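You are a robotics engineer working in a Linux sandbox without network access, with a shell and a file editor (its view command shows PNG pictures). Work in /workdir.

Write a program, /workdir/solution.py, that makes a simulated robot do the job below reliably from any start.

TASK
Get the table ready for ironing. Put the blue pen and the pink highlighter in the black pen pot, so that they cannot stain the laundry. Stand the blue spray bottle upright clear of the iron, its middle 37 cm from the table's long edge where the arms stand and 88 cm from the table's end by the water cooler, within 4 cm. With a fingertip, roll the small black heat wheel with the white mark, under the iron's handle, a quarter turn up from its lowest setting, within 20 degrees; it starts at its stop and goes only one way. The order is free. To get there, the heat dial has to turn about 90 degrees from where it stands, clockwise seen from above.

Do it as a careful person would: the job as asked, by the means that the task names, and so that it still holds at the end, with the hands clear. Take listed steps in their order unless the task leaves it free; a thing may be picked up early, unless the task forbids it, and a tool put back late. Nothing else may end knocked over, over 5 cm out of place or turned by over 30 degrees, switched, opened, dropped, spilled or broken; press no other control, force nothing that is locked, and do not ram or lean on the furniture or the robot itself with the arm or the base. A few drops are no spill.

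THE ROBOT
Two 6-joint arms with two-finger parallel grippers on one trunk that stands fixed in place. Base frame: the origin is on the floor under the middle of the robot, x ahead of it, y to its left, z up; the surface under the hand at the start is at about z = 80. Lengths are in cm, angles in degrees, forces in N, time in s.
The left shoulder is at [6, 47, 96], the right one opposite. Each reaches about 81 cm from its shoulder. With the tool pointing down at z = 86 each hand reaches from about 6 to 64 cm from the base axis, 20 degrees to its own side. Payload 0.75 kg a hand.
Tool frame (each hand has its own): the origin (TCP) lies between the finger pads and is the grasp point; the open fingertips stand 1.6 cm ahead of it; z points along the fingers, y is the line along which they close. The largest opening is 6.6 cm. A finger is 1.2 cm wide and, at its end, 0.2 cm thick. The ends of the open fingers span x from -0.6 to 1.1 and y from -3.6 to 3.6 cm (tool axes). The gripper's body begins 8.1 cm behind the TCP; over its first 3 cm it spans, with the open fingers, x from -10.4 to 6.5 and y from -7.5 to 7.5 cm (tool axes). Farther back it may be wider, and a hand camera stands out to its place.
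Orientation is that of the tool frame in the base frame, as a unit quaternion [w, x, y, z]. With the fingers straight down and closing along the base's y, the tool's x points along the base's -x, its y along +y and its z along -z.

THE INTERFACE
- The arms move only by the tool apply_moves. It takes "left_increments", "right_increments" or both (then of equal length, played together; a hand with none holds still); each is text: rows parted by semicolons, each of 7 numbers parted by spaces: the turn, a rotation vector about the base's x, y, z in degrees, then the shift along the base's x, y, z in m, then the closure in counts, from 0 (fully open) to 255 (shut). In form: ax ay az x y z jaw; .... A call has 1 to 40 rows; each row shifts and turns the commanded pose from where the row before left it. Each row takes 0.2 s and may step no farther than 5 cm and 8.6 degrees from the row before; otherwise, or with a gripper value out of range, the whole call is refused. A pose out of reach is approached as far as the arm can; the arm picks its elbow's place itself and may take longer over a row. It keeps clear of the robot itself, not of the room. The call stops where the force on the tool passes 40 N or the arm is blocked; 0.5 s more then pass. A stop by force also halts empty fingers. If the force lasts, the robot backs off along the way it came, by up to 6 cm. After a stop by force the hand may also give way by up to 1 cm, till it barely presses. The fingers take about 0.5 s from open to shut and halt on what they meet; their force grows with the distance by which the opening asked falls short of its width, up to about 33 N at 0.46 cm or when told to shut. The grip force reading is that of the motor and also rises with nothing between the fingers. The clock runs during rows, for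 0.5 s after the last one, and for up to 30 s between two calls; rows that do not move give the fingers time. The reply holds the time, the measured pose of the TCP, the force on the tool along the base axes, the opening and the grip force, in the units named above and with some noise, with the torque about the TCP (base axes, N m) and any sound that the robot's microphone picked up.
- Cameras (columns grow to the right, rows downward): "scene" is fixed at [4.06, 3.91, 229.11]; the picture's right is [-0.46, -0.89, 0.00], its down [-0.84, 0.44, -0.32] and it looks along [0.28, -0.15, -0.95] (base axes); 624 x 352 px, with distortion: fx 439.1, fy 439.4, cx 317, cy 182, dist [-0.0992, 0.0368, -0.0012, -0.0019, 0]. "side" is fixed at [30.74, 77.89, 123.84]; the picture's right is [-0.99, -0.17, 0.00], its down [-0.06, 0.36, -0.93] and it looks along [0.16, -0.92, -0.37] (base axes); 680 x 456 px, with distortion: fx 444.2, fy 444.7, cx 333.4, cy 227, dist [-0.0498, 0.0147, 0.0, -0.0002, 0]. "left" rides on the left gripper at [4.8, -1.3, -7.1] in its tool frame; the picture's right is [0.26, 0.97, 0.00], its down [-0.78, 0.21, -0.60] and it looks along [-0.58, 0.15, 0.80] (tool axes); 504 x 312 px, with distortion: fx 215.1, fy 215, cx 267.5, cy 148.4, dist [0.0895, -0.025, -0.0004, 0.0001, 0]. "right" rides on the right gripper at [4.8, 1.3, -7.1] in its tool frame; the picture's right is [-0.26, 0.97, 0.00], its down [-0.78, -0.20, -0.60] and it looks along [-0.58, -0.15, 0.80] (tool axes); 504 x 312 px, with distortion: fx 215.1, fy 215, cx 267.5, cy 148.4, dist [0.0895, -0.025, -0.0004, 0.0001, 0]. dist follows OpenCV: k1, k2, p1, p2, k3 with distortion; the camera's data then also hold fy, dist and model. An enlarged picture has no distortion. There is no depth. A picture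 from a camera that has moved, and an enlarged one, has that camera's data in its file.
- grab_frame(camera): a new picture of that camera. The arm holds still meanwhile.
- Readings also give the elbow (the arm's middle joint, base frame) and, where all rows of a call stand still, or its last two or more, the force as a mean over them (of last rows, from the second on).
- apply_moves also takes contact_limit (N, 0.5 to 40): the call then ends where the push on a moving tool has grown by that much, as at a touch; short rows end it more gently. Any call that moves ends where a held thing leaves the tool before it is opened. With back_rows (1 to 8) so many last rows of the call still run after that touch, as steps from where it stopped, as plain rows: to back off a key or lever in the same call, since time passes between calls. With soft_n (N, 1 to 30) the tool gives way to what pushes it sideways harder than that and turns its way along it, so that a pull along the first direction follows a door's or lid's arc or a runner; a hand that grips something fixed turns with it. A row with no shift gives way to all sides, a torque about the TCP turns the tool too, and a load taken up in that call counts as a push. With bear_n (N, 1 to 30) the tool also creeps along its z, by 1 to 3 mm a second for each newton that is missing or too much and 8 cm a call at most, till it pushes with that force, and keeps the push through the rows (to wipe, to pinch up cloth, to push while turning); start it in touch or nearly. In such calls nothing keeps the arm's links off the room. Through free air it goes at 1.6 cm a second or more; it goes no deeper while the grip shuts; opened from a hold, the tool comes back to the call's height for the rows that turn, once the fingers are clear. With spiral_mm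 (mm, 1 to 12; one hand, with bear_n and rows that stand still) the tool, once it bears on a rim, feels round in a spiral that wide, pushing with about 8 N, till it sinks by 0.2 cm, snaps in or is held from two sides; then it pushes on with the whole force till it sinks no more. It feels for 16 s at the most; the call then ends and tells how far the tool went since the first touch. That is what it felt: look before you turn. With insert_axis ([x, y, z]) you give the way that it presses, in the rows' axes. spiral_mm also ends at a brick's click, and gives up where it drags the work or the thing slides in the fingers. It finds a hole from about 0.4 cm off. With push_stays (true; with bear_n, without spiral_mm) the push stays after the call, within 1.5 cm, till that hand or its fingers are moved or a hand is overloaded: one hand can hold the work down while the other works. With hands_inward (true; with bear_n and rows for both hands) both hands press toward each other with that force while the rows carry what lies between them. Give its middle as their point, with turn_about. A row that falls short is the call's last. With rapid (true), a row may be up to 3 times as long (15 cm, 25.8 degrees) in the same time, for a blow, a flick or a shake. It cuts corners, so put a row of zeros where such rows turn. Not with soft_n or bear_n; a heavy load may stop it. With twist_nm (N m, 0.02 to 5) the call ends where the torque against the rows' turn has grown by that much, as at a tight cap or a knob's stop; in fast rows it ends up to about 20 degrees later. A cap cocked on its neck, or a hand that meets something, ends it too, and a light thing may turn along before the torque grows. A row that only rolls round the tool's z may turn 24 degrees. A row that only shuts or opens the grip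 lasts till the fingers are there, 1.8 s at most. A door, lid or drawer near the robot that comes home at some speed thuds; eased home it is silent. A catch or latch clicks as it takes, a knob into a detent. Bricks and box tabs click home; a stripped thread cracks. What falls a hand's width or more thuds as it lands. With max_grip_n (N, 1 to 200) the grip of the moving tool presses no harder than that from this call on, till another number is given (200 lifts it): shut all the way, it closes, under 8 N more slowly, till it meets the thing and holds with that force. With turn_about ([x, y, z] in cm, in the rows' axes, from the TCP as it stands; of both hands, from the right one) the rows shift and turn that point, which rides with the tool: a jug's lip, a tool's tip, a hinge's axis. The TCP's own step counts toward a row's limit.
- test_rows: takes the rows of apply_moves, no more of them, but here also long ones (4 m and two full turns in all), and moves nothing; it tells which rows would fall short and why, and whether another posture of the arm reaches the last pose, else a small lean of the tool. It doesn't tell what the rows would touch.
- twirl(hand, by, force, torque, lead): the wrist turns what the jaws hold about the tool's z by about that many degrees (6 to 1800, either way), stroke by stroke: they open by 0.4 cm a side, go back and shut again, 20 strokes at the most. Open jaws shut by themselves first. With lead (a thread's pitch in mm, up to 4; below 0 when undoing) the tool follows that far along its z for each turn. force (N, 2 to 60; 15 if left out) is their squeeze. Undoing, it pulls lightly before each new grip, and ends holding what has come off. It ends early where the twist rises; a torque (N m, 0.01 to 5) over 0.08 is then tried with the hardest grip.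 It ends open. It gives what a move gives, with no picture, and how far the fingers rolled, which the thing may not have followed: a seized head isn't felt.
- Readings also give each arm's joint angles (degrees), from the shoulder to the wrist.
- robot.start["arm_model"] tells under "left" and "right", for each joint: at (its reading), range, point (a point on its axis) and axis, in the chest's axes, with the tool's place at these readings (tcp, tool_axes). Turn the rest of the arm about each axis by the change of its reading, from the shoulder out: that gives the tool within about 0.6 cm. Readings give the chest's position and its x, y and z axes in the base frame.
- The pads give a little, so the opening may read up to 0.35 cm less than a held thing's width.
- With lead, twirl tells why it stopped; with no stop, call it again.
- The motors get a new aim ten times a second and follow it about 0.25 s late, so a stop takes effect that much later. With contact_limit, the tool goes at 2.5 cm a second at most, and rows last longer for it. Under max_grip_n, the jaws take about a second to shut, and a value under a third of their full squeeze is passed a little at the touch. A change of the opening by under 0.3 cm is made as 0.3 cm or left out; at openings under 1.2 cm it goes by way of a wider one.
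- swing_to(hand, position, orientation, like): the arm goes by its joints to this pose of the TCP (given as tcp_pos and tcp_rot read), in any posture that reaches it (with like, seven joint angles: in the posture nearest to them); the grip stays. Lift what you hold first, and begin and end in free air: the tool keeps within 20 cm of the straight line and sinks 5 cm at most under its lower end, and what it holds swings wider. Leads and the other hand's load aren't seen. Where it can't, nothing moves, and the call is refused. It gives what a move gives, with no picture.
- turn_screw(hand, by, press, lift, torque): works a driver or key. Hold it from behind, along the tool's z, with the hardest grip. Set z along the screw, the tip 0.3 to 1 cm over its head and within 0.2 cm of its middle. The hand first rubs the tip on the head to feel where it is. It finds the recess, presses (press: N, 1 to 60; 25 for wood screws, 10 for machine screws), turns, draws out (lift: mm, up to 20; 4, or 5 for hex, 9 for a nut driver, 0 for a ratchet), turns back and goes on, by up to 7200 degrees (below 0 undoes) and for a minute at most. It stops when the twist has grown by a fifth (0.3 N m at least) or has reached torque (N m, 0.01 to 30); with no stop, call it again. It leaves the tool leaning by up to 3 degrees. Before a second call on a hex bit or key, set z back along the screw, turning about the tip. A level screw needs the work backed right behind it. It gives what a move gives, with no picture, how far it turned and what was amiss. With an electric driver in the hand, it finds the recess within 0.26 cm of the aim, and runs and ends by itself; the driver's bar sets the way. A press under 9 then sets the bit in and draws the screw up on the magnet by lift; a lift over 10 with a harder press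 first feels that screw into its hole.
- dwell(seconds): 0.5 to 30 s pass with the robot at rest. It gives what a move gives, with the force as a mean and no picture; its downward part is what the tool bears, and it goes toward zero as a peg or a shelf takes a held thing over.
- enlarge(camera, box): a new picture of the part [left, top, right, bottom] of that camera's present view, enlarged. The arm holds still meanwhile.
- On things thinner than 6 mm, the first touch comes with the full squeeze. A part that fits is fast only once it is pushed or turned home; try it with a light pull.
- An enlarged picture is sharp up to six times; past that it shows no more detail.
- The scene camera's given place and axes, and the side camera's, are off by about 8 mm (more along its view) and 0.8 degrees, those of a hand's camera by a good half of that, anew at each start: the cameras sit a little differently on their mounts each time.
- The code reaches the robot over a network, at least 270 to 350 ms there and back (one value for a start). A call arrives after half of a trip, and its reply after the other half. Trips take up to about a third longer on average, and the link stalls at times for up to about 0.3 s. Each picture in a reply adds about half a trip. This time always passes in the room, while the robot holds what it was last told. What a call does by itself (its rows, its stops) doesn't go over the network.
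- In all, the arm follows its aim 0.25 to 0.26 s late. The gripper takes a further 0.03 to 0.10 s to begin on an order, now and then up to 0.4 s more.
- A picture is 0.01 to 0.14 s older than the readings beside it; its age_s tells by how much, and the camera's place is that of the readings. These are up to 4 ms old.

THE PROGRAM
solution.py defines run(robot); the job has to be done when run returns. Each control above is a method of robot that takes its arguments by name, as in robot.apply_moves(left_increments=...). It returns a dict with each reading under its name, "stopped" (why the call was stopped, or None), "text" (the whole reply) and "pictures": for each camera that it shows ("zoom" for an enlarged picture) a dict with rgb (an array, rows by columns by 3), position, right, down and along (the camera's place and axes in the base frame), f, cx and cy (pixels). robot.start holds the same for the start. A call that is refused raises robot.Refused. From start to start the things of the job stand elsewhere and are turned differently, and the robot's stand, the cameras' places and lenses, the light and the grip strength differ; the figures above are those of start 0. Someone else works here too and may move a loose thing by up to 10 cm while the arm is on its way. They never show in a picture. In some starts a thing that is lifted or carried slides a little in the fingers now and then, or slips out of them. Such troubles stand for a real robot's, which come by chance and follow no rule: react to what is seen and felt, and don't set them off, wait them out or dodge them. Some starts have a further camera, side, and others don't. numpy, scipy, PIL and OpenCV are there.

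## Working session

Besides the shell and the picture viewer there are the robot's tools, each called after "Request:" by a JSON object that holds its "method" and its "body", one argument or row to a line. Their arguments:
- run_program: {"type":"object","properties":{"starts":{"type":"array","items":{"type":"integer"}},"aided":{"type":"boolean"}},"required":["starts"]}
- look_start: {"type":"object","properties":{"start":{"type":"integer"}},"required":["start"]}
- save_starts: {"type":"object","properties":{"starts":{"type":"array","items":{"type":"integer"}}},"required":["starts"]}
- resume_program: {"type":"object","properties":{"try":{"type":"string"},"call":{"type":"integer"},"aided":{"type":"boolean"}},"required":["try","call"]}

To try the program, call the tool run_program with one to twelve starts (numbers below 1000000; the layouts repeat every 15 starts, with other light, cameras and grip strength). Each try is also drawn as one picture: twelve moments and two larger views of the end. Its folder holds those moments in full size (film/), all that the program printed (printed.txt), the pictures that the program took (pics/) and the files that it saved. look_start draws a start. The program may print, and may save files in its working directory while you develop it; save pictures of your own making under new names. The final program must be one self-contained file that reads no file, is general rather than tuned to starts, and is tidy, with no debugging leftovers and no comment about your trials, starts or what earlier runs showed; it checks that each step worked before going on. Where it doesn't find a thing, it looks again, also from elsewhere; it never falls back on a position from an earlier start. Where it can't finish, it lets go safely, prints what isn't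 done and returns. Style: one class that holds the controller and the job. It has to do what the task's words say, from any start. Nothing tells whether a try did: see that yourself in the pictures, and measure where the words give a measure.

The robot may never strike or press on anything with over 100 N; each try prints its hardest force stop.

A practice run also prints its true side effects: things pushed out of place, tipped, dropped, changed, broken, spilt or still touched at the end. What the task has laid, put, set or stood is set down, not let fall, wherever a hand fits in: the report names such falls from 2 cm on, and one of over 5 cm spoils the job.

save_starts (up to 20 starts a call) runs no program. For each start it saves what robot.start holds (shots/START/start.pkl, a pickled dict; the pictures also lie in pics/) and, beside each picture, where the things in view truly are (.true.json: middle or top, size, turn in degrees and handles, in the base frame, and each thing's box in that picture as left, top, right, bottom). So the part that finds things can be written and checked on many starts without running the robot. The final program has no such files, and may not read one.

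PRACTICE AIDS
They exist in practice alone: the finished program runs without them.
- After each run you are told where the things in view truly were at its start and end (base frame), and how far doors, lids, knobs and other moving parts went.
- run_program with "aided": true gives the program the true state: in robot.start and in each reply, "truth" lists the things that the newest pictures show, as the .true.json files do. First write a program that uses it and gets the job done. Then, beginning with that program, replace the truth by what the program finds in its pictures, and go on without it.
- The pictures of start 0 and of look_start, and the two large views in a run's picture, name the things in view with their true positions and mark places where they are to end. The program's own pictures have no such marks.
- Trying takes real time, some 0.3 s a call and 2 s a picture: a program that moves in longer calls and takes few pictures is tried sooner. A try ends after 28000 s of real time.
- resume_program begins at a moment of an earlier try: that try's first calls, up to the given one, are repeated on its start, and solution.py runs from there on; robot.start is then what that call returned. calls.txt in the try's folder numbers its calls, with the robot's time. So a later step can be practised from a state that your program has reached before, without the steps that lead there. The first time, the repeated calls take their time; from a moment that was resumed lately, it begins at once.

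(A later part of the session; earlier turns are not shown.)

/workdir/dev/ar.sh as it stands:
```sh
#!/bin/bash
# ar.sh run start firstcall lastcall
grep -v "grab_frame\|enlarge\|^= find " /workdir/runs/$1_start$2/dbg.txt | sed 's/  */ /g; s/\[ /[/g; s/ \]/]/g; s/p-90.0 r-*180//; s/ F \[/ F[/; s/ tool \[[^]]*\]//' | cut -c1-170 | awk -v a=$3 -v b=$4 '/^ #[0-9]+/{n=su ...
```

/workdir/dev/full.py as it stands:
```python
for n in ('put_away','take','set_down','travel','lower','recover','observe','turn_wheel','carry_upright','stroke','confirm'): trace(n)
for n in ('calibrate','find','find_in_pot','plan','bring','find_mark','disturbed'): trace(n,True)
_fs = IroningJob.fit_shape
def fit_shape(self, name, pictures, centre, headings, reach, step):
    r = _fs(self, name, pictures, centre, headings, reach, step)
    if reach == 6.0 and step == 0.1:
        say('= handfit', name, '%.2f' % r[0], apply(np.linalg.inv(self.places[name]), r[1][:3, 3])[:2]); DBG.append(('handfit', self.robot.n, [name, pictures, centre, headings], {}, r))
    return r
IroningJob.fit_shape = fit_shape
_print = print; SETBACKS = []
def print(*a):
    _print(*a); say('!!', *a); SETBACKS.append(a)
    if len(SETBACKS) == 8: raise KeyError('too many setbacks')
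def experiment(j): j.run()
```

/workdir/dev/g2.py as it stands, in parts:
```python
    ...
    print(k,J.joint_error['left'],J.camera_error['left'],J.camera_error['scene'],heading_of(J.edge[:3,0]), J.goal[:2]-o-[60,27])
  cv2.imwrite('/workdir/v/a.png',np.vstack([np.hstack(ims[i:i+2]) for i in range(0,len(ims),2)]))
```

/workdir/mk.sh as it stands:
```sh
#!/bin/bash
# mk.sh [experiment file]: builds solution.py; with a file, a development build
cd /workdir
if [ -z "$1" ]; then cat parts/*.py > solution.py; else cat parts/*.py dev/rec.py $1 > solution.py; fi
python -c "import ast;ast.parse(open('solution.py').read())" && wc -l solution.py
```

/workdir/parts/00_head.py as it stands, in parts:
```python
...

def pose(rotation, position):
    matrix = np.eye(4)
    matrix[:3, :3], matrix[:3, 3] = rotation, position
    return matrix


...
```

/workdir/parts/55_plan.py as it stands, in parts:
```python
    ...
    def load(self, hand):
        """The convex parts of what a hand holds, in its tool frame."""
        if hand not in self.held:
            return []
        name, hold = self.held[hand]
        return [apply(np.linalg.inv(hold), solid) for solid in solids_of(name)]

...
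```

View /workdir/runs/028_start9008/film.png

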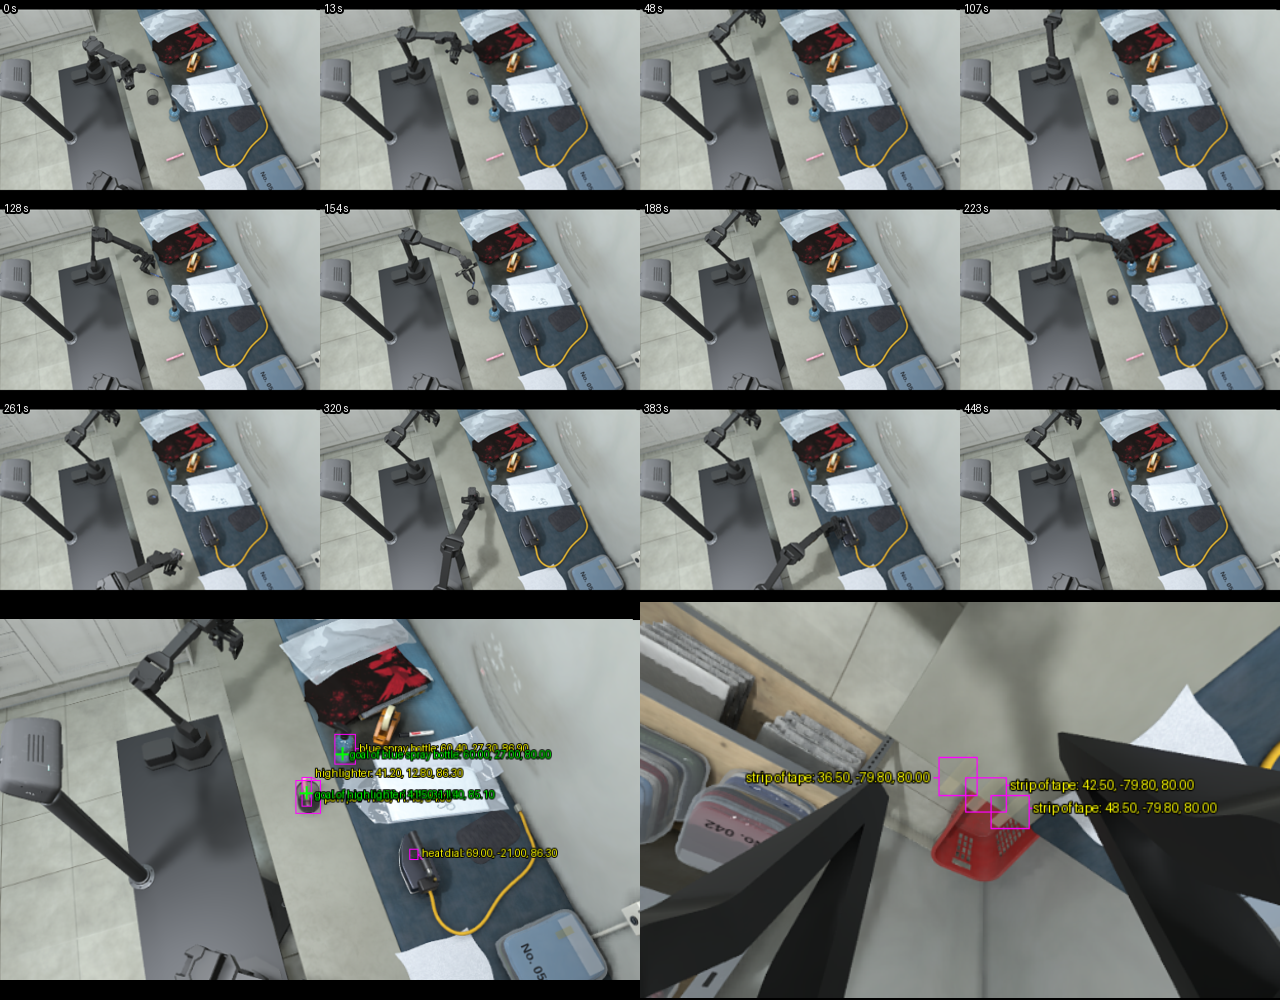

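```bash
cd /workdir && ls runs/028_start9008/pics | grep -c png; ls runs/028_start9008/pics | head -8; cat runs/028_start9008/pics/$(ls runs/028_start9008/pics | grep zoom | grep json | head -1) | head -c 600; echo; cat > dev/z1.py <<'E'
# crops round a world point from a run's enlarged scene pictures
import sys,glob,json,cv2,numpy as np
d=sys.argv[1]; P=np.array(eval(sys.argv[2]),float); lo,hi=int(sys.argv[3]),int(sys.argv[4]); ims=[]
for f in sorted(glob.glob(d+'/pics/*zoom*.json')):
    n=int(f.split('/')[-1].split('_')[0]); j=json.load(open(f)); im=cv2.imread(f[:-5]+'.png')
    if not lo<=n<=hi: continue
    v=P-np.array(j['position']); z=v@j['along']; u=np.array([v@j['right'],v@j['down']])/z*j['f']+[j['cx'],j['cy']]
    r=int(9*j['f']/z)
    if not(r*.6<u[0]<im.shape[1]-r*.6 and r*.6<u[1]<im.shape[0]-r*.6): continue
    c=cv2.resize(cv2.getRectSubPix(im,(2*r,2*r),tuple(map(float,u))),(260,260),interpolation=cv2.INTER_CUBIC)
    cv2.drawMarker(c,(130,130),(0,0,255),cv2.MARKER_CROSS,12); cv2.putText(c,str(n),(4,16),0,.6,(0,255,255)); ims.append(c)
ims+=[np.zeros_like(ims[0])]*(-len(ims)%5)
cv2.imwrite('/workdir/v/a.png',np.vstack([np.hstack(ims[i:i+5]) for i in range(0,len(ims),5)]))
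E
python dev/z1.py runs/028_start9008 "[40.9,12.8,89]" 40 400 && echo ok
```

```text
93
000_left.json
000_left.png
000_right.json
000_right.png
000_scene.json
000_scene.png
000_side.json
000_side.png
{"position": [25.9, -65.32, 225.77], "right": [0.9588, -0.284, 0.0], "down": [-0.2522, -0.8516, -0.4596], "along": [0.1305, 0.4407, -0.8881], "f": 1299.9, "cx": 335.5, "cy": 347.0, "age_s": 0.134}
ok
```

View /workdir/v/a.png

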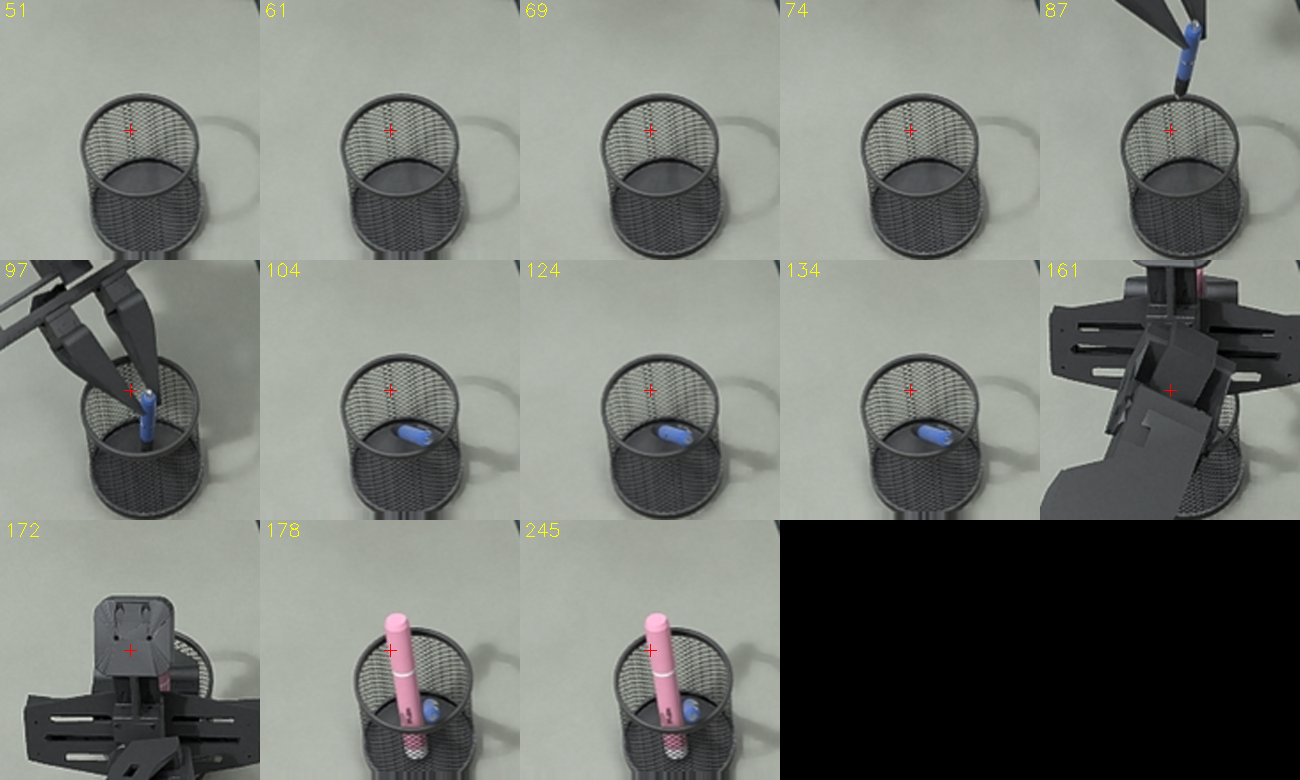

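```bash
cd /workdir && cp solution.py final_028.py && cp -r parts parts_028 && ./mk.sh dev/full.py
```

```text
1403 solution.py
```

Request:
{"method": "run_program", "body": {
  "starts": [9008,7011,80,81,82,83,84,85,86,87,88,89],
  "aided": true
}}

```text
start 9008: the program ran to its end; ended at 440 s after 233 calls; force stops 0; side effects: none; picture: runs/029_start9008/film.png
truly, at the start (base frame, cm): heat dial middle [69.0, -21.0, 86.3], turned to 0.0 degrees (shut 0.0, open 210.0); pen middle [49.9, 32.4, 80.5], turned -43.0 degrees; pen pot middle [40.9, 12.8, 84.9], turned -137.0 degrees; highlighter middle [42.5, -32.4, 80.8], turned -176.0 degrees; blue spray bottle middle [51.0, -5.0, 86.9], turned -90.0 degrees; packing table top [84.0, 17.0, 80.0], turned -90.0 degrees; trigger middle [51.0, -1.5, 94.3], turned to -0.0 degrees (shut 0.0, open 20.0); spray head middle [51.0, -3.9, 89.5], turned -90.0 degrees; strip of tape middle [36.5, -79.8, 80.0], turned -90.0 degrees; strip of tape middle [42.5, -79.8, 80.0], turned -90.0 degrees; strip of tape middle [48.5, -79.8, 80.0], turned -90.0 degrees
truly, at the end (base frame, cm): heat dial middle [69.0, -21.0, 86.3], turned to 93.5 degrees (shut 0.0, open 210.0); pen middle [41.5, 12.4, 86.3], turned 100.0 degrees; pen pot middle [40.9, 12.8, 84.9], turned -137.0 degrees; highlighter middle [40.2, 13.8, 86.0], turned 48.0 degrees; blue spray bottle middle [60.2, 27.5, 86.9], turned -52.0 degrees; packing table top [84.0, 17.0, 80.0], turned -90.0 degrees; strip of tape middle [36.5, -79.8, 80.0], turned -90.0 degrees; strip of tape middle [42.5, -79.8, 80.0], turned -90.0 degrees; strip of tape middle [48.5, -79.8, 80.0], turned -90.0 degrees
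truly, parts that move: heat dial turns from 0 (shut) to 210 (open) degrees: 0 at the start, 0 to 93.5 on the way, 93.5 at the end; trigger turns from 0 (shut) to 20 (open) degrees: -0 at the start, -0 to -0 on the way, -0 at the end
The table is ready for ironing.

start 7011: the program ran to its end; ended at 492 s after 265 calls; force stops 1, the hardest at 51 N; side effects: none; picture: runs/029_start7011/film.png
truly, at the start (base frame, cm): heat dial middle [74.0, -21.0, 86.3], turned to 0.0 degrees (shut 0.0, open 210.0); pen middle [42.1, 24.8, 80.5], turned -168.0 degrees; pen pot middle [42.8, 14.1, 84.9], turned 65.0 degrees; highlighter middle [41.6, -9.4, 80.8], turned 13.0 degrees; blue spray bottle middle [56.0, -5.0, 86.9], turned -90.0 degrees; packing table top [89.0, 17.0, 80.0], turned -90.0 degrees; strip of tape middle [41.5, -79.8, 80.0], turned -90.0 degrees; strip of tape middle [47.5, -79.8, 80.0], turned -90.0 degrees; trigger middle [56.0, -1.5, 94.3], turned to -0.0 degrees (shut 0.0, open 20.0); spray head middle [56.0, -3.9, 89.5], turned -90.0 degrees; strip of tape middle [53.5, -79.8, 80.0], turned -90.0 degrees
truly, at the end (base frame, cm): heat dial middle [74.0, -21.0, 86.3], turned to 85.2 degrees (shut 0.0, open 210.0); pen middle [42.7, 13.4, 86.3], turned -136.0 degrees; pen pot middle [42.9, 14.0, 84.9], turned 64.0 degrees; highlighter middle [41.4, 14.6, 86.4], turned -4.0 degrees; blue spray bottle middle [66.3, 27.0, 86.9], turned -1.0 degrees; packing table top [89.0, 17.0, 80.0], turned -90.0 degrees; strip of tape middle [41.5, -79.8, 80.0], turned -90.0 degrees; strip of tape middle [47.5, -79.8, 80.0], turned -90.0 degrees
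truly, parts that move: heat dial turns from 0 (shut) to 210 (open) degrees: 0 at the start, 0 to 85.2 on the way, 85.2 at the end; trigger turns from 0 (shut) to 20 (open) degrees: -0 at the start, -0 to -0 on the way, -0 at the end
Setback: the highlighter is no longer where it was seen
The table is ready for ironing.

start 80: the program ran to its end; ended at 479 s after 236 calls; force stops 0; side effects: none; picture: runs/029_start80/film.png
truly, at the start (base frame, cm): heat dial middle [74.0, -26.0, 86.3], turned to 0.0 degrees (shut 0.0, open 210.0); pen middle [37.7, 16.8, 80.5], turned 22.0 degrees; pen pot middle [48.1, 4.1, 84.9], turned -78.0 degrees; highlighter middle [40.7, -25.3, 80.8], turned 51.0 degrees; blue spray bottle middle [56.0, -10.0, 86.9], turned -90.0 degrees; packing table top [89.0, 12.0, 80.0], turned -90.0 degrees; strip of tape middle [41.5, -84.8, 80.0], turned -90.0 degrees; strip of tape middle [47.5, -84.8, 80.0], turned -90.0 degrees; trigger middle [56.0, -6.5, 94.3], turned to -0.0 degrees (shut 0.0, open 20.0); spray head middle [56.0, -8.9, 89.5], turned -90.0 degrees; strip of tape middle [53.5, -84.8, 80.0], turned -90.0 degrees
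truly, at the end (base frame, cm): heat dial middle [74.0, -26.0, 86.3], turned to 82.9 degrees (shut 0.0, open 210.0); pen middle [48.2, 3.6, 86.2], turned 124.0 degrees; pen pot middle [48.0, 4.1, 84.9], turned -80.0 degrees; highlighter middle [49.3, 5.0, 86.4], turned 50.0 degrees; blue spray bottle middle [65.7, 22.0, 86.9], turned -25.0 degrees; packing table top [89.0, 12.0, 80.0], turned -90.0 degrees; strip of tape middle [41.5, -84.8, 80.0], turned -90.0 degrees; strip of tape middle [47.5, -84.8, 80.0], turned -90.0 degrees
truly, parts that move: heat dial turns from 0 (shut) to 210 (open) degrees: 0 at the start, 0 to 84.3 on the way, 82.9 at the end; trigger turns from 0 (shut) to 20 (open) degrees: -0 at the start, -0 to -0 on the way, -0 at the end
The table is ready for ironing.

start 81: the program ran to its end; ended at 412 s after 218 calls; force stops 0; side effects: none; picture: runs/029_start81/film.png
truly, at the start (base frame, cm): heat dial middle [74.0, -21.0, 86.3], turned to 0.0 degrees (shut 0.0, open 210.0); pen middle [42.1, 24.8, 80.5], turned -168.0 degrees; pen pot middle [42.8, 14.1, 84.9], turned 65.0 degrees; highlighter middle [41.6, -9.4, 80.8], turned 13.0 degrees; blue spray bottle middle [56.0, -5.0, 86.9], turned -90.0 degrees; packing table top [89.0, 17.0, 80.0], turned -90.0 degrees; strip of tape middle [41.5, -79.8, 80.0], turned -90.0 degrees; strip of tape middle [47.5, -79.8, 80.0], turned -90.0 degrees; trigger middle [56.0, -1.5, 94.3], turned to -0.0 degrees (shut 0.0, open 20.0); strip of tape middle [53.5, -79.8, 80.0], turned -90.0 degrees; spray head middle [56.0, -3.9, 89.5], turned -90.0 degrees
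truly, at the end (base frame, cm): heat dial middle [74.0, -21.0, 86.3], turned to 83.9 degrees (shut 0.0, open 210.0); pen middle [42.9, 13.1, 86.3], turned -51.0 degrees; pen pot middle [42.9, 13.8, 84.9], turned 62.0 degrees; highlighter middle [43.9, 15.2, 86.4], turned -121.0 degrees; blue spray bottle middle [65.6, 27.5, 86.9], turned -3.0 degrees; packing table top [89.0, 17.0, 80.0], turned -90.0 degrees; strip of tape middle [41.5, -79.8, 80.0], turned -90.0 degrees; strip of tape middle [47.5, -79.8, 80.0], turned -90.0 degrees
truly, parts that move: heat dial turns from 0 (shut) to 210 (open) degrees: 0 at the start, 0 to 83.9 on the way, 83.9 at the end; trigger turns from 0 (shut) to 20 (open) degrees: -0 at the start, -0 to -0 on the way, -0 at the end
The table is ready for ironing.

start 82: the program ran to its end; ended at 609 s after 290 calls; force stops 0; side effects: none; picture: runs/029_start82/film.png
truly, at the start (base frame, cm): heat dial middle [69.0, -31.0, 86.3], turned to 0.0 degrees (shut 0.0, open 210.0); pen middle [37.8, 14.4, 80.5], turned -5.0 degrees; pen pot middle [44.2, -3.4, 84.9], turned -83.0 degrees; highlighter middle [53.3, -31.8, 80.8], turned 97.0 degrees; blue spray bottle middle [51.0, -15.0, 86.9], turned -90.0 degrees; packing table top [84.0, 7.0, 80.0], turned -90.0 degrees; spray head middle [51.0, -13.9, 89.5], turned -90.0 degrees; trigger middle [51.0, -11.5, 94.3], turned to -0.0 degrees (shut 0.0, open 20.0)
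truly, at the end (base frame, cm): heat dial middle [69.0, -31.0, 86.3], turned to 84.7 degrees (shut 0.0, open 210.0); pen middle [45.0, -2.4, 86.4], turned 161.0 degrees; pen pot middle [44.2, -3.4, 84.9], turned -83.0 degrees; highlighter middle [44.3, -3.9, 85.9], turned -15.0 degrees; blue spray bottle middle [60.7, 17.5, 86.9], turned -23.0 degrees; packing table top [84.0, 7.0, 80.0], turned -90.0 degrees; strip of tape middle [36.5, -89.8, 80.0], turned -90.0 degrees
truly, parts that move: heat dial turns from 0 (shut) to 210 (open) degrees: 0 at the start, 0 to 84.7 on the way, 84.7 at the end; trigger turns from 0 (shut) to 20 (open) degrees: -0 at the start, -0 to -0 on the way, -0 at the end
Setback: something has been moved
Setback: the pen slipped out of the fingers
The table is ready for ironing.

start 83: the program ran to its end; ended at 421 s after 220 calls; force stops 0; side effects: none; picture: runs/029_start83/film.png
truly, at the start (base frame, cm): heat dial middle [69.0, -21.0, 86.3], turned to 0.0 degrees (shut 0.0, open 210.0); pen middle [49.9, 32.4, 80.5], turned -43.0 degrees; pen pot middle [40.9, 12.8, 84.9], turned -137.0 degrees; highlighter middle [42.5, -32.4, 80.8], turned -176.0 degrees; blue spray bottle middle [51.0, -5.0, 86.9], turned -90.0 degrees; packing table top [84.0, 17.0, 80.0], turned -90.0 degrees; trigger middle [51.0, -1.5, 94.3], turned to -0.0 degrees (shut 0.0, open 20.0); spray head middle [51.0, -3.9, 89.5], turned -90.0 degrees; strip of tape middle [36.5, -79.8, 80.0], turned -90.0 degrees; strip of tape middle [42.5, -79.8, 80.0], turned -90.0 degrees; strip of tape middle [48.5, -79.8, 80.0], turned -90.0 degrees
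truly, at the end (base frame, cm): heat dial middle [69.0, -21.0, 86.3], turned to 83.0 degrees (shut 0.0, open 210.0); pen middle [41.5, 12.4, 86.3], turned 100.0 degrees; pen pot middle [40.9, 12.8, 84.9], turned -137.0 degrees; highlighter middle [40.1, 13.4, 86.0], turned 64.0 degrees; blue spray bottle middle [60.3, 27.1, 86.9], turned -53.0 degrees; packing table top [84.0, 17.0, 80.0], turned -90.0 degrees; strip of tape middle [36.5, -79.8, 80.0], turned -90.0 degrees; strip of tape middle [42.5, -79.8, 80.0], turned -90.0 degrees; strip of tape middle [48.5, -79.8, 80.0], turned -90.0 degrees
truly, parts that move: heat dial turns from 0 (shut) to 210 (open) degrees: 0 at the start, 0 to 83 on the way, 83 at the end; trigger turns from 0 (shut) to 20 (open) degrees: -0 at the start, -0 to -0 on the way, -0 at the end
The table is ready for ironing.

start 84: the program ran to its end; ended at 434 s after 226 calls; force stops 0; side effects: none; picture: runs/029_start84/film.png
truly, at the start (base frame, cm): heat dial middle [74.0, -21.0, 86.3], turned to 0.0 degrees (shut 0.0, open 210.0); pen middle [47.2, 36.9, 80.5], turned 42.0 degrees; pen pot middle [46.6, 2.4, 84.9], turned 5.0 degrees; highlighter middle [41.7, -26.9, 80.8], turned -30.0 degrees; blue spray bottle middle [56.0, -5.0, 86.9], turned -90.0 degrees; packing table top [89.0, 17.0, 80.0], turned -90.0 degrees; strip of tape middle [41.5, -79.8, 80.0], turned -90.0 degrees; strip of tape middle [47.5, -79.8, 80.0], turned -90.0 degrees; trigger middle [56.0, -1.5, 94.3], turned to -0.0 degrees (shut 0.0, open 20.0); spray head middle [56.0, -3.9, 89.5], turned -90.0 degrees; strip of tape middle [53.5, -79.8, 80.0], turned -90.0 degrees
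truly, at the end (base frame, cm): heat dial middle [74.0, -21.0, 86.3], turned to 86.3 degrees (shut 0.0, open 210.0); pen middle [47.3, 4.9, 87.3], turned 14.0 degrees; pen pot middle [46.6, 2.4, 84.9], turned 6.0 degrees; highlighter middle [47.9, 3.3, 86.4], turned 35.0 degrees; blue spray bottle middle [66.2, 26.6, 86.9], turned -2.0 degrees; packing table top [89.0, 17.0, 80.0], turned -90.0 degrees; strip of tape middle [41.5, -79.8, 80.0], turned -90.0 degrees; strip of tape middle [47.5, -79.8, 80.0], turned -90.0 degrees
truly, parts that move: heat dial turns from 0 (shut) to 210 (open) degrees: 0 at the start, 0 to 86.3 on the way, 86.3 at the end; trigger turns from 0 (shut) to 20 (open) degrees: -0 at the start, -0 to -0 on the way, -0 at the end
The table is ready for ironing.

start 85: the program ran to its end; ended at 476 s after 225 calls; force stops 0; side effects: none; picture: runs/029_start85/film.png
truly, at the start (base frame, cm): heat dial middle [69.0, -16.0, 86.3], turned to 0.0 degrees (shut 0.0, open 210.0); pen middle [41.4, 21.9, 80.5], turned -171.0 degrees; pen pot middle [40.6, 5.6, 84.9], turned 172.0 degrees; highlighter middle [41.1, -22.3, 80.8], turned 35.0 degrees; blue spray bottle middle [51.0, 0.0, 86.9], turned -90.0 degrees; packing table top [84.0, 22.0, 80.0], turned -90.0 degrees; spray head middle [51.0, 1.1, 89.5], turned -90.0 degrees
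truly, at the end (base frame, cm): heat dial middle [69.0, -16.0, 86.3], turned to 85.2 degrees (shut 0.0, open 210.0); pen middle [40.2, 5.0, 86.3], turned -80.0 degrees; pen pot middle [40.6, 5.6, 84.9], turned 172.0 degrees; highlighter middle [41.8, 6.8, 86.4], turned 52.0 degrees; blue spray bottle middle [60.9, 31.7, 86.9], turned -10.0 degrees; packing table top [84.0, 22.0, 80.0], turned -90.0 degrees; strip of tape middle [36.5, -74.8, 80.0], turned -90.0 degrees; strip of tape middle [42.5, -74.8, 80.0], turned -90.0 degrees; strip of tape middle [48.5, -74.8, 80.0], turned -90.0 degrees
truly, parts that move: heat dial turns from 0 (shut) to 210 (open) degrees: 0 at the start, 0 to 85.2 on the way, 85.2 at the end; trigger turns from 0 (shut) to 20 (open) degrees: -0 at the start, -0 to -0 on the way, -0 at the end
Setback: the highlighter is no longer where it was seen
The table is ready for ironing.

start 86: the program ran to its end; ended at 482 s after 222 calls; force stops 2, the hardest at 40 N; side effects: none; picture: runs/029_start86/film.png
truly, at the start (base frame, cm): heat dial middle [69.0, -26.0, 86.3], turned to 0.0 degrees (shut 0.0, open 210.0); pen middle [44.6, 19.0, 80.5], turned -6.0 degrees; pen pot middle [48.6, 9.2, 84.9], turned 148.0 degrees; highlighter middle [34.0, -20.4, 80.8], turned 111.0 degrees; blue spray bottle middle [51.0, -10.0, 86.9], turned -90.0 degrees; packing table top [84.0, 12.0, 80.0], turned -90.0 degrees; trigger middle [51.0, -6.5, 94.3], turned to -0.0 degrees (shut 0.0, open 20.0); spray head middle [51.0, -8.9, 89.5], turned -90.0 degrees; strip of tape middle [36.5, -84.8, 80.0], turned -90.0 degrees; strip of tape middle [42.5, -84.8, 80.0], turned -90.0 degrees; strip of tape middle [48.5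, -84.8, 80.0], turned -90.0 degrees
truly, at the end (base frame, cm): heat dial middle [69.0, -26.0, 86.3], turned to 85.6 degrees (shut 0.0, open 210.0); pen middle [49.5, 9.5, 86.3], turned -108.0 degrees; pen pot middle [48.4, 9.3, 84.9], turned 151.0 degrees; highlighter middle [48.1, 11.1, 86.5], turned 119.0 degrees; blue spray bottle middle [61.3, 21.3, 86.9], turned -52.0 degrees; packing table top [84.0, 12.0, 80.0], turned -90.0 degrees; strip of tape middle [36.5, -84.8, 80.0], turned -90.0 degrees; strip of tape middle [42.5, -84.8, 80.0], turned -90.0 degrees; strip of tape middle [48.5, -84.8, 80.0], turned -90.0 degrees
truly, parts that move: heat dial turns from 0 (shut) to 210 (open) degrees: 0 at the start, 0 to 85.6 on the way, 85.6 at the end; trigger turns from 0 (shut) to 20 (open) degrees: -0 at the start, -0 to -0 on the way, -0 at the end
Setback: there is no free way for the bottle
Setback: there is no free way for the bottle
The table is ready for ironing.

start 87: the program ran to its end; ended at 518 s after 261 calls; force stops 0; side effects: none; picture: runs/029_start87/film.png
truly, at the start (base frame, cm): heat dial middle [69.0, -16.0, 86.3], turned to 0.0 degrees (shut 0.0, open 210.0); pen middle [43.8, 39.8, 80.5], turned -98.0 degrees; pen pot middle [43.7, 17.8, 84.9], turned -73.0 degrees; highlighter middle [35.6, -17.6, 80.8], turned 159.0 degrees; blue spray bottle middle [51.0, 0.0, 86.9], turned -90.0 degrees; packing table top [84.0, 22.0, 80.0], turned -90.0 degrees; strip of tape middle [36.5, -74.8, 80.0], turned -90.0 degrees; trigger middle [51.0, 3.5, 94.3], turned to -0.0 degrees (shut 0.0, open 20.0); strip of tape middle [42.5, -74.8, 80.0], turned -90.0 degrees; spray head middle [51.0, 1.1,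 89.5], turned -90.0 degrees; strip of tape middle [48.5, -74.8, 80.0], turned -90.0 degrees; creased handkerchief middle [65.8, -56.3, 80.1], its own corners [[51.8, -43.6, 80.1], [52.7, -68.4, 80.2], [78.2, -68.1, 80.1], [77.3, -43.2, 80.1]], 100% lying open
truly, at the end (base frame, cm): heat dial middle [69.0, -16.0, 86.3], turned to 89.8 degrees (shut 0.0, open 210.0); pen middle [44.6, 19.1, 86.4], turned 164.0 degrees; pen pot middle [43.7, 17.8, 84.9], turned -73.0 degrees; highlighter middle [45.3, 17.2, 86.4], turned 170.0 degrees; blue spray bottle middle [60.2, 31.7, 86.9], turned -15.0 degrees; packing table top [84.0, 22.0, 80.0], turned -90.0 degrees; strip of tape middle [36.5, -74.8, 80.0], turned -90.0 degrees; strip of tape middle [42.5, -74.8, 80.0], turned -90.0 degrees; strip of tape middle [48.5, -74.8, 80.0], turned -90.0 degrees
truly, parts that move: heat dial turns from 0 (shut) to 210 (open) degrees: 0 at the start, 0 to 89.8 on the way, 89.8 at the end; trigger turns from 0 (shut) to 20 (open) degrees: -0 at the start, -0 to -0 on the way, -0 at the end
Setback: the bottle slipped out of the fingers
The table is ready for ironing.

start 88: the program ran to its end; ended at 495 s after 256 calls; force stops 0; side effects: none; picture: runs/029_start88/film.png
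truly, at the start (base frame, cm): heat dial middle [74.0, -21.0, 86.3], turned to 0.0 degrees (shut 0.0, open 210.0); pen middle [49.8, 29.6, 80.5], turned 44.0 degrees; pen pot middle [45.0, 10.2, 84.9], turned -14.0 degrees; highlighter middle [46.6, -14.7, 80.8], turned -153.0 degrees; blue spray bottle middle [56.0, -5.0, 86.9], turned -90.0 degrees; packing table top [89.0, 17.0, 80.0], turned -90.0 degrees; trigger middle [56.0, -1.5, 94.3], turned to -0.0 degrees (shut 0.0, open 20.0); spray head middle [56.0, -3.9, 89.5], turned -90.0 degrees; strip of tape middle [41.5, -79.8, 80.0], turned -90.0 degrees; strip of tape middle [47.5, -79.8, 80.0], turned -90.0 degrees; strip of tape middle [53.5, -79.8, 80.0], turned -90.0 degrees
truly, at the end (base frame, cm): heat dial middle [74.0, -21.0, 86.3], turned to 91.9 degrees (shut 0.0, open 210.0); pen middle [44.9, 9.5, 86.2], turned 137.0 degrees; pen pot middle [44.7, 10.1, 84.9], turned -17.0 degrees; highlighter middle [45.3, 11.5, 86.4], turned 75.0 degrees; blue spray bottle middle [65.6, 26.5, 86.9], turned -23.0 degrees; packing table top [89.0, 17.0, 80.0], turned -90.0 degrees; strip of tape middle [41.5, -79.8, 80.0], turned -90.0 degrees; strip of tape middle [47.5, -79.8, 80.0], turned -90.0 degrees
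truly, parts that move: heat dial turns from 0 (shut) to 210 (open) degrees: 0 at the start, 0 to 91.9 on the way, 91.9 at the end; trigger turns from 0 (shut) to 20 (open) degrees: -0 at the start, -0 to -0 on the way, -0 at the end
Setback: no place is found for the bottle
The table is ready for ironing.

start 89: the program ran to its end; ended at 462 s after 237 calls; force stops 0; side effects: none; picture: runs/029_start89/film.png
truly, at the start (base frame, cm): heat dial middle [69.0, -21.0, 86.3], turned to 0.0 degrees (shut 0.0, open 210.0); pen middle [49.6, 26.9, 80.5], turned 89.0 degrees; pen pot middle [46.2, 12.7, 84.9], turned 161.0 degrees; highlighter middle [34.7, -25.6, 80.8], turned -42.0 degrees; blue spray bottle middle [51.0, -5.0, 86.9], turned -90.0 degrees; packing table top [84.0, 17.0, 80.0], turned -90.0 degrees; trigger middle [51.0, -1.5, 94.3], turned to -0.0 degrees (shut 0.0, open 20.0); spray head middle [51.0, -3.9, 89.5], turned -90.0 degrees; strip of tape middle [36.5, -79.8, 80.0], turned -90.0 degrees; strip of tape middle [42.5, -79.8, 80.0], turned -90.0 degrees; strip of tape middle [48.5, -79.8, 80.0], turned -90.0 degrees
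truly, at the end (base frame, cm): heat dial middle [69.0, -21.0, 86.3], turned to 88.7 degrees (shut 0.0, open 210.0); pen middle [47.5, 10.6, 87.1], turned -5.0 degrees; pen pot middle [46.2, 12.7, 84.9], turned 161.0 degrees; highlighter middle [46.4, 12.6, 85.9], turned -15.0 degrees; blue spray bottle middle [60.0, 26.5, 86.9], turned -50.0 degrees; packing table top [84.0, 17.0, 80.0], turned -90.0 degrees; strip of tape middle [36.5, -79.8, 80.0], turned -90.0 degrees; strip of tape middle [42.5, -79.8, 80.0], turned -90.0 degrees; strip of tape middle [48.5, -79.8, 80.0], turned -90.0 degrees
truly, parts that move: heat dial turns from 0 (shut) to 210 (open) degrees: 0 at the start, 0 to 88.7 on the way, 88.7 at the end; trigger turns from 0 (shut) to 20 (open) degrees: -0 at the start, -0 to -0 on the way, -0 at the end
The table is ready for ironing.
```

```bash
cd /workdir && dev/ar.sh 029 86 62 82 | cut -c1-175; echo ======; dev/ar.sh 029 88 62 100 | cut -c1-175; echo =====; grep -n -B4 -A3 STOP runs/029_start7011/dbg.txt | cut -c1-200
```

```text
 #62 t151 l rows20 <51.27 -9.76 108.35 h-82 p16.5 r1> F[-25 20 -7] w 1.84 33 q [42 51 30 58 45 -62] STOP nd): the force on the tool passed its limit at 40 
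 ~ in hand bottle [51.8 -10.5 98.4] off [0.49 -0.77 -0.] yaw -87.0 tilt 0.0 exp 1
 #63 t153 l rows20 <51.31 -9.86 103.88 h-83 p18.5 r-1> F[-21 17 -5] w 1.84 33 q [42 52 37 62 43 -68] STOP nd): the force on the tool passed its limit at 40 
 ~ in hand bottle [51.6 -10.3 93.9] off [0.52 -0.77 -0.04] yaw -87.0 tilt 2.0 exp 3
 #64 t158 l rows20 <50.47 -9.24 96.99 h-84 p18.1 r-1> F[21 -19 -3] w 1.82 33 q [42 51 51 77 39 -88] 
 ~ in hand bottle [50.6 -9.7 87.] off [0.43 -0.73 -0.05] yaw -88.0 tilt 3.0 exp 3
 #65 t163 l rows20 <50.65 -9.33 96.86 h-83 p15.5 r0> F[4 -2 10] w 1.82 33 q [42 52 53 83 38 -95] 
 ~ in hand bottle [51. -10. 86.9] off [0.37 -0.52 -0.01] yaw -86.0 tilt 1.0 exp 0
 #66 t166 l rows7 <50.64 -9.32 96.85 h-83 p15.4 r0> F[5 -6 0] w 3.31 0 q [42 52 53 83 38 -95] 
 #67 t169 l rows8 <50.99 -9.31 98.99 h-83 p19.2 r-2> F[-5 4 -8] w 3.31 0 q [42 51 47 70 40 -79] 
 #68 t170 l rows5 <50.89 -9.46 103.42 h-83 p16.0 r0> F[-2 2 -8] w 3.31 0 q [42 49 44 70 41 -78] 
> observe 
> travel left <28.13 62.48 112.00 h35 p90.0 r0> 
 #69 t177 l rows27 <28.44 62.96 116.10 h36 p87.4 r4> F[10 8 9] w 3.31 0 q [-35 -15 86 0 104 -3] 
> travel left <28.13 62.48 112.00 h35 p90.0 r0> 
 #74 t183 l rows2 <27.74 62.53 111.96 h35 p89.2 r-0> F[10 9 9] w 3.31 0 q [-35 -16 96 0 99 0] 
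> put_away bottle 
= plan bottle -> [left, <0.30 0.00 17.10 h-172 p22.0 r-0>, False] 2.1s
> take left bottle <0.30 0.00 17.10 h-172 p22.0 r-0> 
> travel left <48.52 -0.90 100.47 h-78 p22.0 r0> 
 #75 t194 l rows35 <47.95 -0.99 100.13 h-78 p21.5 r-1> F[-12 12 0] w 6.6 0 q [38 31 81 83 35 -98] 
> confirm left bottle 
= disturbed [50.35 -9.35 80.] bottle -> False 1.8s
 #78 t198 l rows3 <49.41 -4.82 98.46 h-78 p22.2 r-0> F[-16 15 0] w 6.6 0 q [41 39 70 78 33 -90] 
> confirm left bottle 
= disturbed [50.35 -9.35 80.] bottle -> False 2.0s
 #81 t202 l rows3 <50.36 -9.04 96.79 h-77 p22.5 r0> F[-18 18 1] w 6.6 0 q [44 48 56 70 32 -81] 
 #82 t205 l rows7 <50.46 -9.13 96.83 h-77 p22.6 r0> F[-17 16 2] w 1.87 34 q [44 48 55 69 31 -80] 
 * moved bottle [50.9 -10. 86.9 -86. 0. 0.] -> [51. -10.1 86.9 -83. 0. 0.]
======
 #64 t138 l rows3 <56.44 -4.86 97.10 h-75 p15.0 r0> F[-19 15 3] w 6.59 0 q [36 51 53 86 38 -91] 
 #65 t141 l rows7 <56.52 -5.00 97.14 h-75 p14.9 r1> F[-13 9 3] w 1.83 34 q [36 52 52 86 38 -91] 
 * moved bottle [56. -5. 86.9 -90. 0. 0.] -> [56.4 -5.2 86.9 -79. 1. 0.]
 #66 t143 l rows5 <56.84 -5.06 98.51 h-75 p17.0 r-1> F[-8 6 -8] w 1.83 33 q [36 52 48 78 39 -80] 
 ~ in hand bottle [56.4 -5. 88.3] off [-0.08 -0.32 0.01] yaw -79.0 tilt 2.0 exp 3
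 #67 t144 l rows4 <56.87 -5.21 100.41 h-75 p15.8 r-0> F[0 0 -11] w 1.83 32 q [36 51 47 77 39 -79] 
 ~ in hand bottle [56.6 -5.3 90.2] off [-0.09 -0.3 0.02] yaw -79.0 tilt 0.0 exp 1
 #68 t146 l rows2 <56.52 -5.13 102.35 h-75 p14.2 r1> F[26 -18 -5] w 1.83 33 q [36 49 48 78 40 -80] 
 ~ in hand bottle [56.5 -5.5 92.1] off [-0.09 -0.35 -0.01] yaw -79.0 tilt 2.0 exp 1
> set_down left False 
> carry_upright left <65.48 26.80 101.64 h0 p14.9 r1> 
 #69 t150 l rows22 <69.55 11.70 102.58 h-30 p14.2 r3> F[16 -6 -16] w 1.83 33 q [28 41 63 80 2 -78] 
 ~ in hand bottle [69.7 11.9 92.4] off [-0.12 -0.16 0.05] yaw -35.0 tilt 3.0 exp 3
= disturbed [65.4 26.8 80.] None -> False 1.5s
> carry_upright left <65.48 26.80 101.64 h0 p14.9 r1> 
 #72 t154 l rows10 <69.51 11.96 102.60 h-30 p14.2 r3> F[15 -6 -16] w 1.83 33 q [28 40 64 83 2 -81] 
 ~ in hand bottle [69.6 12.2 92.4] off [-0.16 -0.11 0.03] yaw -34.0 tilt 3.0 exp 2
= disturbed [65.4 26.8 80.] None -> False 1.5s
> carry_upright left <65.48 26.80 101.64 h0 p14.9 r1> 
 #75 t158 l rows9 <69.43 12.10 102.59 h-30 p14.4 r3> F[14 -6 -15] w 1.83 33 q [28 40 64 86 1 -84] 
 ~ in hand bottle [69.5 12.3 92.5] off [-0.15 -0.17 0.14] yaw -34.0 tilt 3.0 exp 2
= disturbed [65.4 26.8 80.] None -> False 1.5s
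> carry_upright left <65.48 26.80 101.64 h0 p14.9 r1> 
 #78 t163 l rows9 <69.46 12.29 102.63 h-29 p14.4 r3> F[10 -5 -13] w 1.83 33 q [28 40 65 89 1 -86] 
 ~ in hand bottle [69.5 12.5 92.5] off [-0.15 -0.13 0.1] yaw -33.0 tilt 3.0 exp 2
= disturbed [65.4 26.8 80.] None -> False 1.3s
!! Setback: no place is found for the bottle
> recover 
> set_down left True 
> carry_upright left <39.46 19.95 101.64 h-39 p14.9 r1> 
 #81 t173 l rows20 <39.29 20.41 104.76 h-40 p13.7 r0> F[14 -8 -6] w 1.81 33 q [37 -14 139 176 22 -171] 
 ~ in hand bottle [39.1 20.2 94.3] off [-0.28 -0.12 -0.22] yaw -43.0 tilt 2.0 exp 1
= disturbed [39.4 20. 80.] None -> False 1.3s
= bring left <function IroningJob.set_down.<locals>.places at 0x7f28cebd8 -> <39.40 20.00 80.00 h-39 > 3.7s
 #84 t177 l rows2 <39.22 20.44 104.70 h-40 p13.8 r0> F[11 -6 -6] w 1.81 34 q [37 -15 139 176 21 -171] 
 ~ in hand bottle [39. 20.2 94.3] off [-0.27 -0.13 -0.17] yaw -43.0 tilt 2.0 exp 1
 #85 t178 l rows2 <39.05 20.23 104.27 h-41 p13.1 r0> F[-1 -1 7] w 1.81 33 q [37 -14 140 175 24 -170] 
 ~ in hand bottle [39. 20. 93.9] off [-0.21 -0.05 -0.14] yaw -44.0 tilt 3.0 exp 2
 #86 t179 l rows2 <39.35 20.27 103.07 h-40 p14.0 r0> F[0 -2 7] w 1.81 33 q [37 -12 140 175 25 -171] 
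 ~ in hand bottle [39.1 20.1 92.7] off [-0.29 -0.08 -0.13] yaw -43.0 tilt 2.0 exp 1
 #87 t180 l rows1 <39.51 20.29 102.38 h-40 p14.2 r0> F[-1 -2 6] w 1.81 33 q [37 -11 141 176 26 -172] 
 ~ in hand bottle [39.3 20.2 91.9] off [-0.21 -0.03 -0.24] yaw -43.0 tilt 2.0 exp 1
 #88 t181 l rows1 <39.58 20.29 102.13 h-40 p14.5 r0> F[-1 -3 6] w 1.81 33 q [36 -10 141 175 26 -171] 
 ~ in hand bottle [39.3 20.2 91.7] off [-0.26 -0.09 -0.19] yaw -43.0 tilt 1.0 exp 0
 #89 t182 l rows1 <39.61 20.25 102.02 h-40 p14.5 r0> F[0 -1 6] w 1.81 33 q [36 -10 141 175 27 -171] 
 ~ in hand bottle [39.3 20.2 91.6] off [-0.3 -0.05 -0.18] yaw -43.0 tilt 1.0 exp 0
> lower left <39.46 19.95 97.14 h-39 p14.9 r1> 
 #90 t187 l rows20 <39.60 20.14 98.94 h-41 p14.8 r0> F[1 -1 6] w 1.81 33 q [36 -5 143 176 34 -172] 
 ~ in hand bottle [39.2 20. 88.6] off [-0.31 -0.13 -0.11] yaw -43.0 tilt 1.0 exp 0
 #91 t188 l rows12 <39.57 20.21 97.81 h-41 p14.8 r0> F[2 -1 7] w 1.81 33 q [36 -3 144 176 37 -172] 
 ~ in hand bottle [39.2 20.1 87.4] off [-0.26 -0.09 -0.18] yaw -43.0 tilt 1.0 exp 1
 #92 t190 l rows9 <39.75 20.22 97.30 h-41 p14.0 r0> F[-1 -1 10] w 1.78 33 q [36 -1 144 175 40 -172] 
 ~ in hand bottle [39.4 20.1 86.9] off [-0.36 0. -0.16] yaw -43.0 tilt 1.0 exp 1
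 #93 t193 l rows7 <39.67 20.25 96.94 h-41 p14.3 r-0> F[0 1 4] w 6.57 0 q [36 -1 144 175 40 -172] 
 #94 t195 l rows8 <39.69 20.46 102.40 h-40 p16.2 r0> F[0 0 -12] w 6.57 0 q [36 -11 140 175 23 -171] 
> observe 
> travel left <28.12 62.47 112.00 h35 p90.0 r0> 
 #95 t203 l rows31 <28.10 62.15 113.56 h25 p88.3 r-10> F[-6 -7 -10] w 6.57 0 q [-35 -17 94 2 102 4] 
> put_away bottle 
= plan bottle -> [left, <0.30 0.00 17.10 h180 p45.0 r0>, False] 1.2s
> take left bottle <0.30 0.00 17.10 h180 p45.0 r0> 
> travel left <34.94 24.71 103.46 h-45 p45.0 r-0> 
=====
112-      #67 t144 l rows5 <56.57 -4.96 100.71 h-75 p15.9 r0> F [  1  -2 -10] w 1.81 33 q [ 36  50  48  78  37 -84]  
113-        ~ in hand bottle [56.8 -5.7 90.5] off [ 0.28 -0.77 -0.11] tool [-0.12  0.07  0.81] yaw -79.0 tilt 1.0 exp 1
114-> set_down left False 
115-> carry_upright left <64.88 27.85 101.51 h0 p15.3 r0> 
116:      #68 t149 l rows27 <76.99 16.53 99.54 h-15 p16.6 r5> F [-19  16   2] w 1.78 33 q [ 26  57  36 -36  15  35] STOP and): the force on the tool passed its limit at 51 
117-        ~ in hand bottle [77.6 16.8 89.9] off [ 0.57 -0.47  0.44] tool [-0.64 -0.26  0.52] yaw -17.0 tilt 4.0 exp 4
118-      #69 grab_frame {'camera': 'scene'}
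119-      #70 enlarge {'camera': 'scene', 'box': [248, 88, 456, 206]}
```

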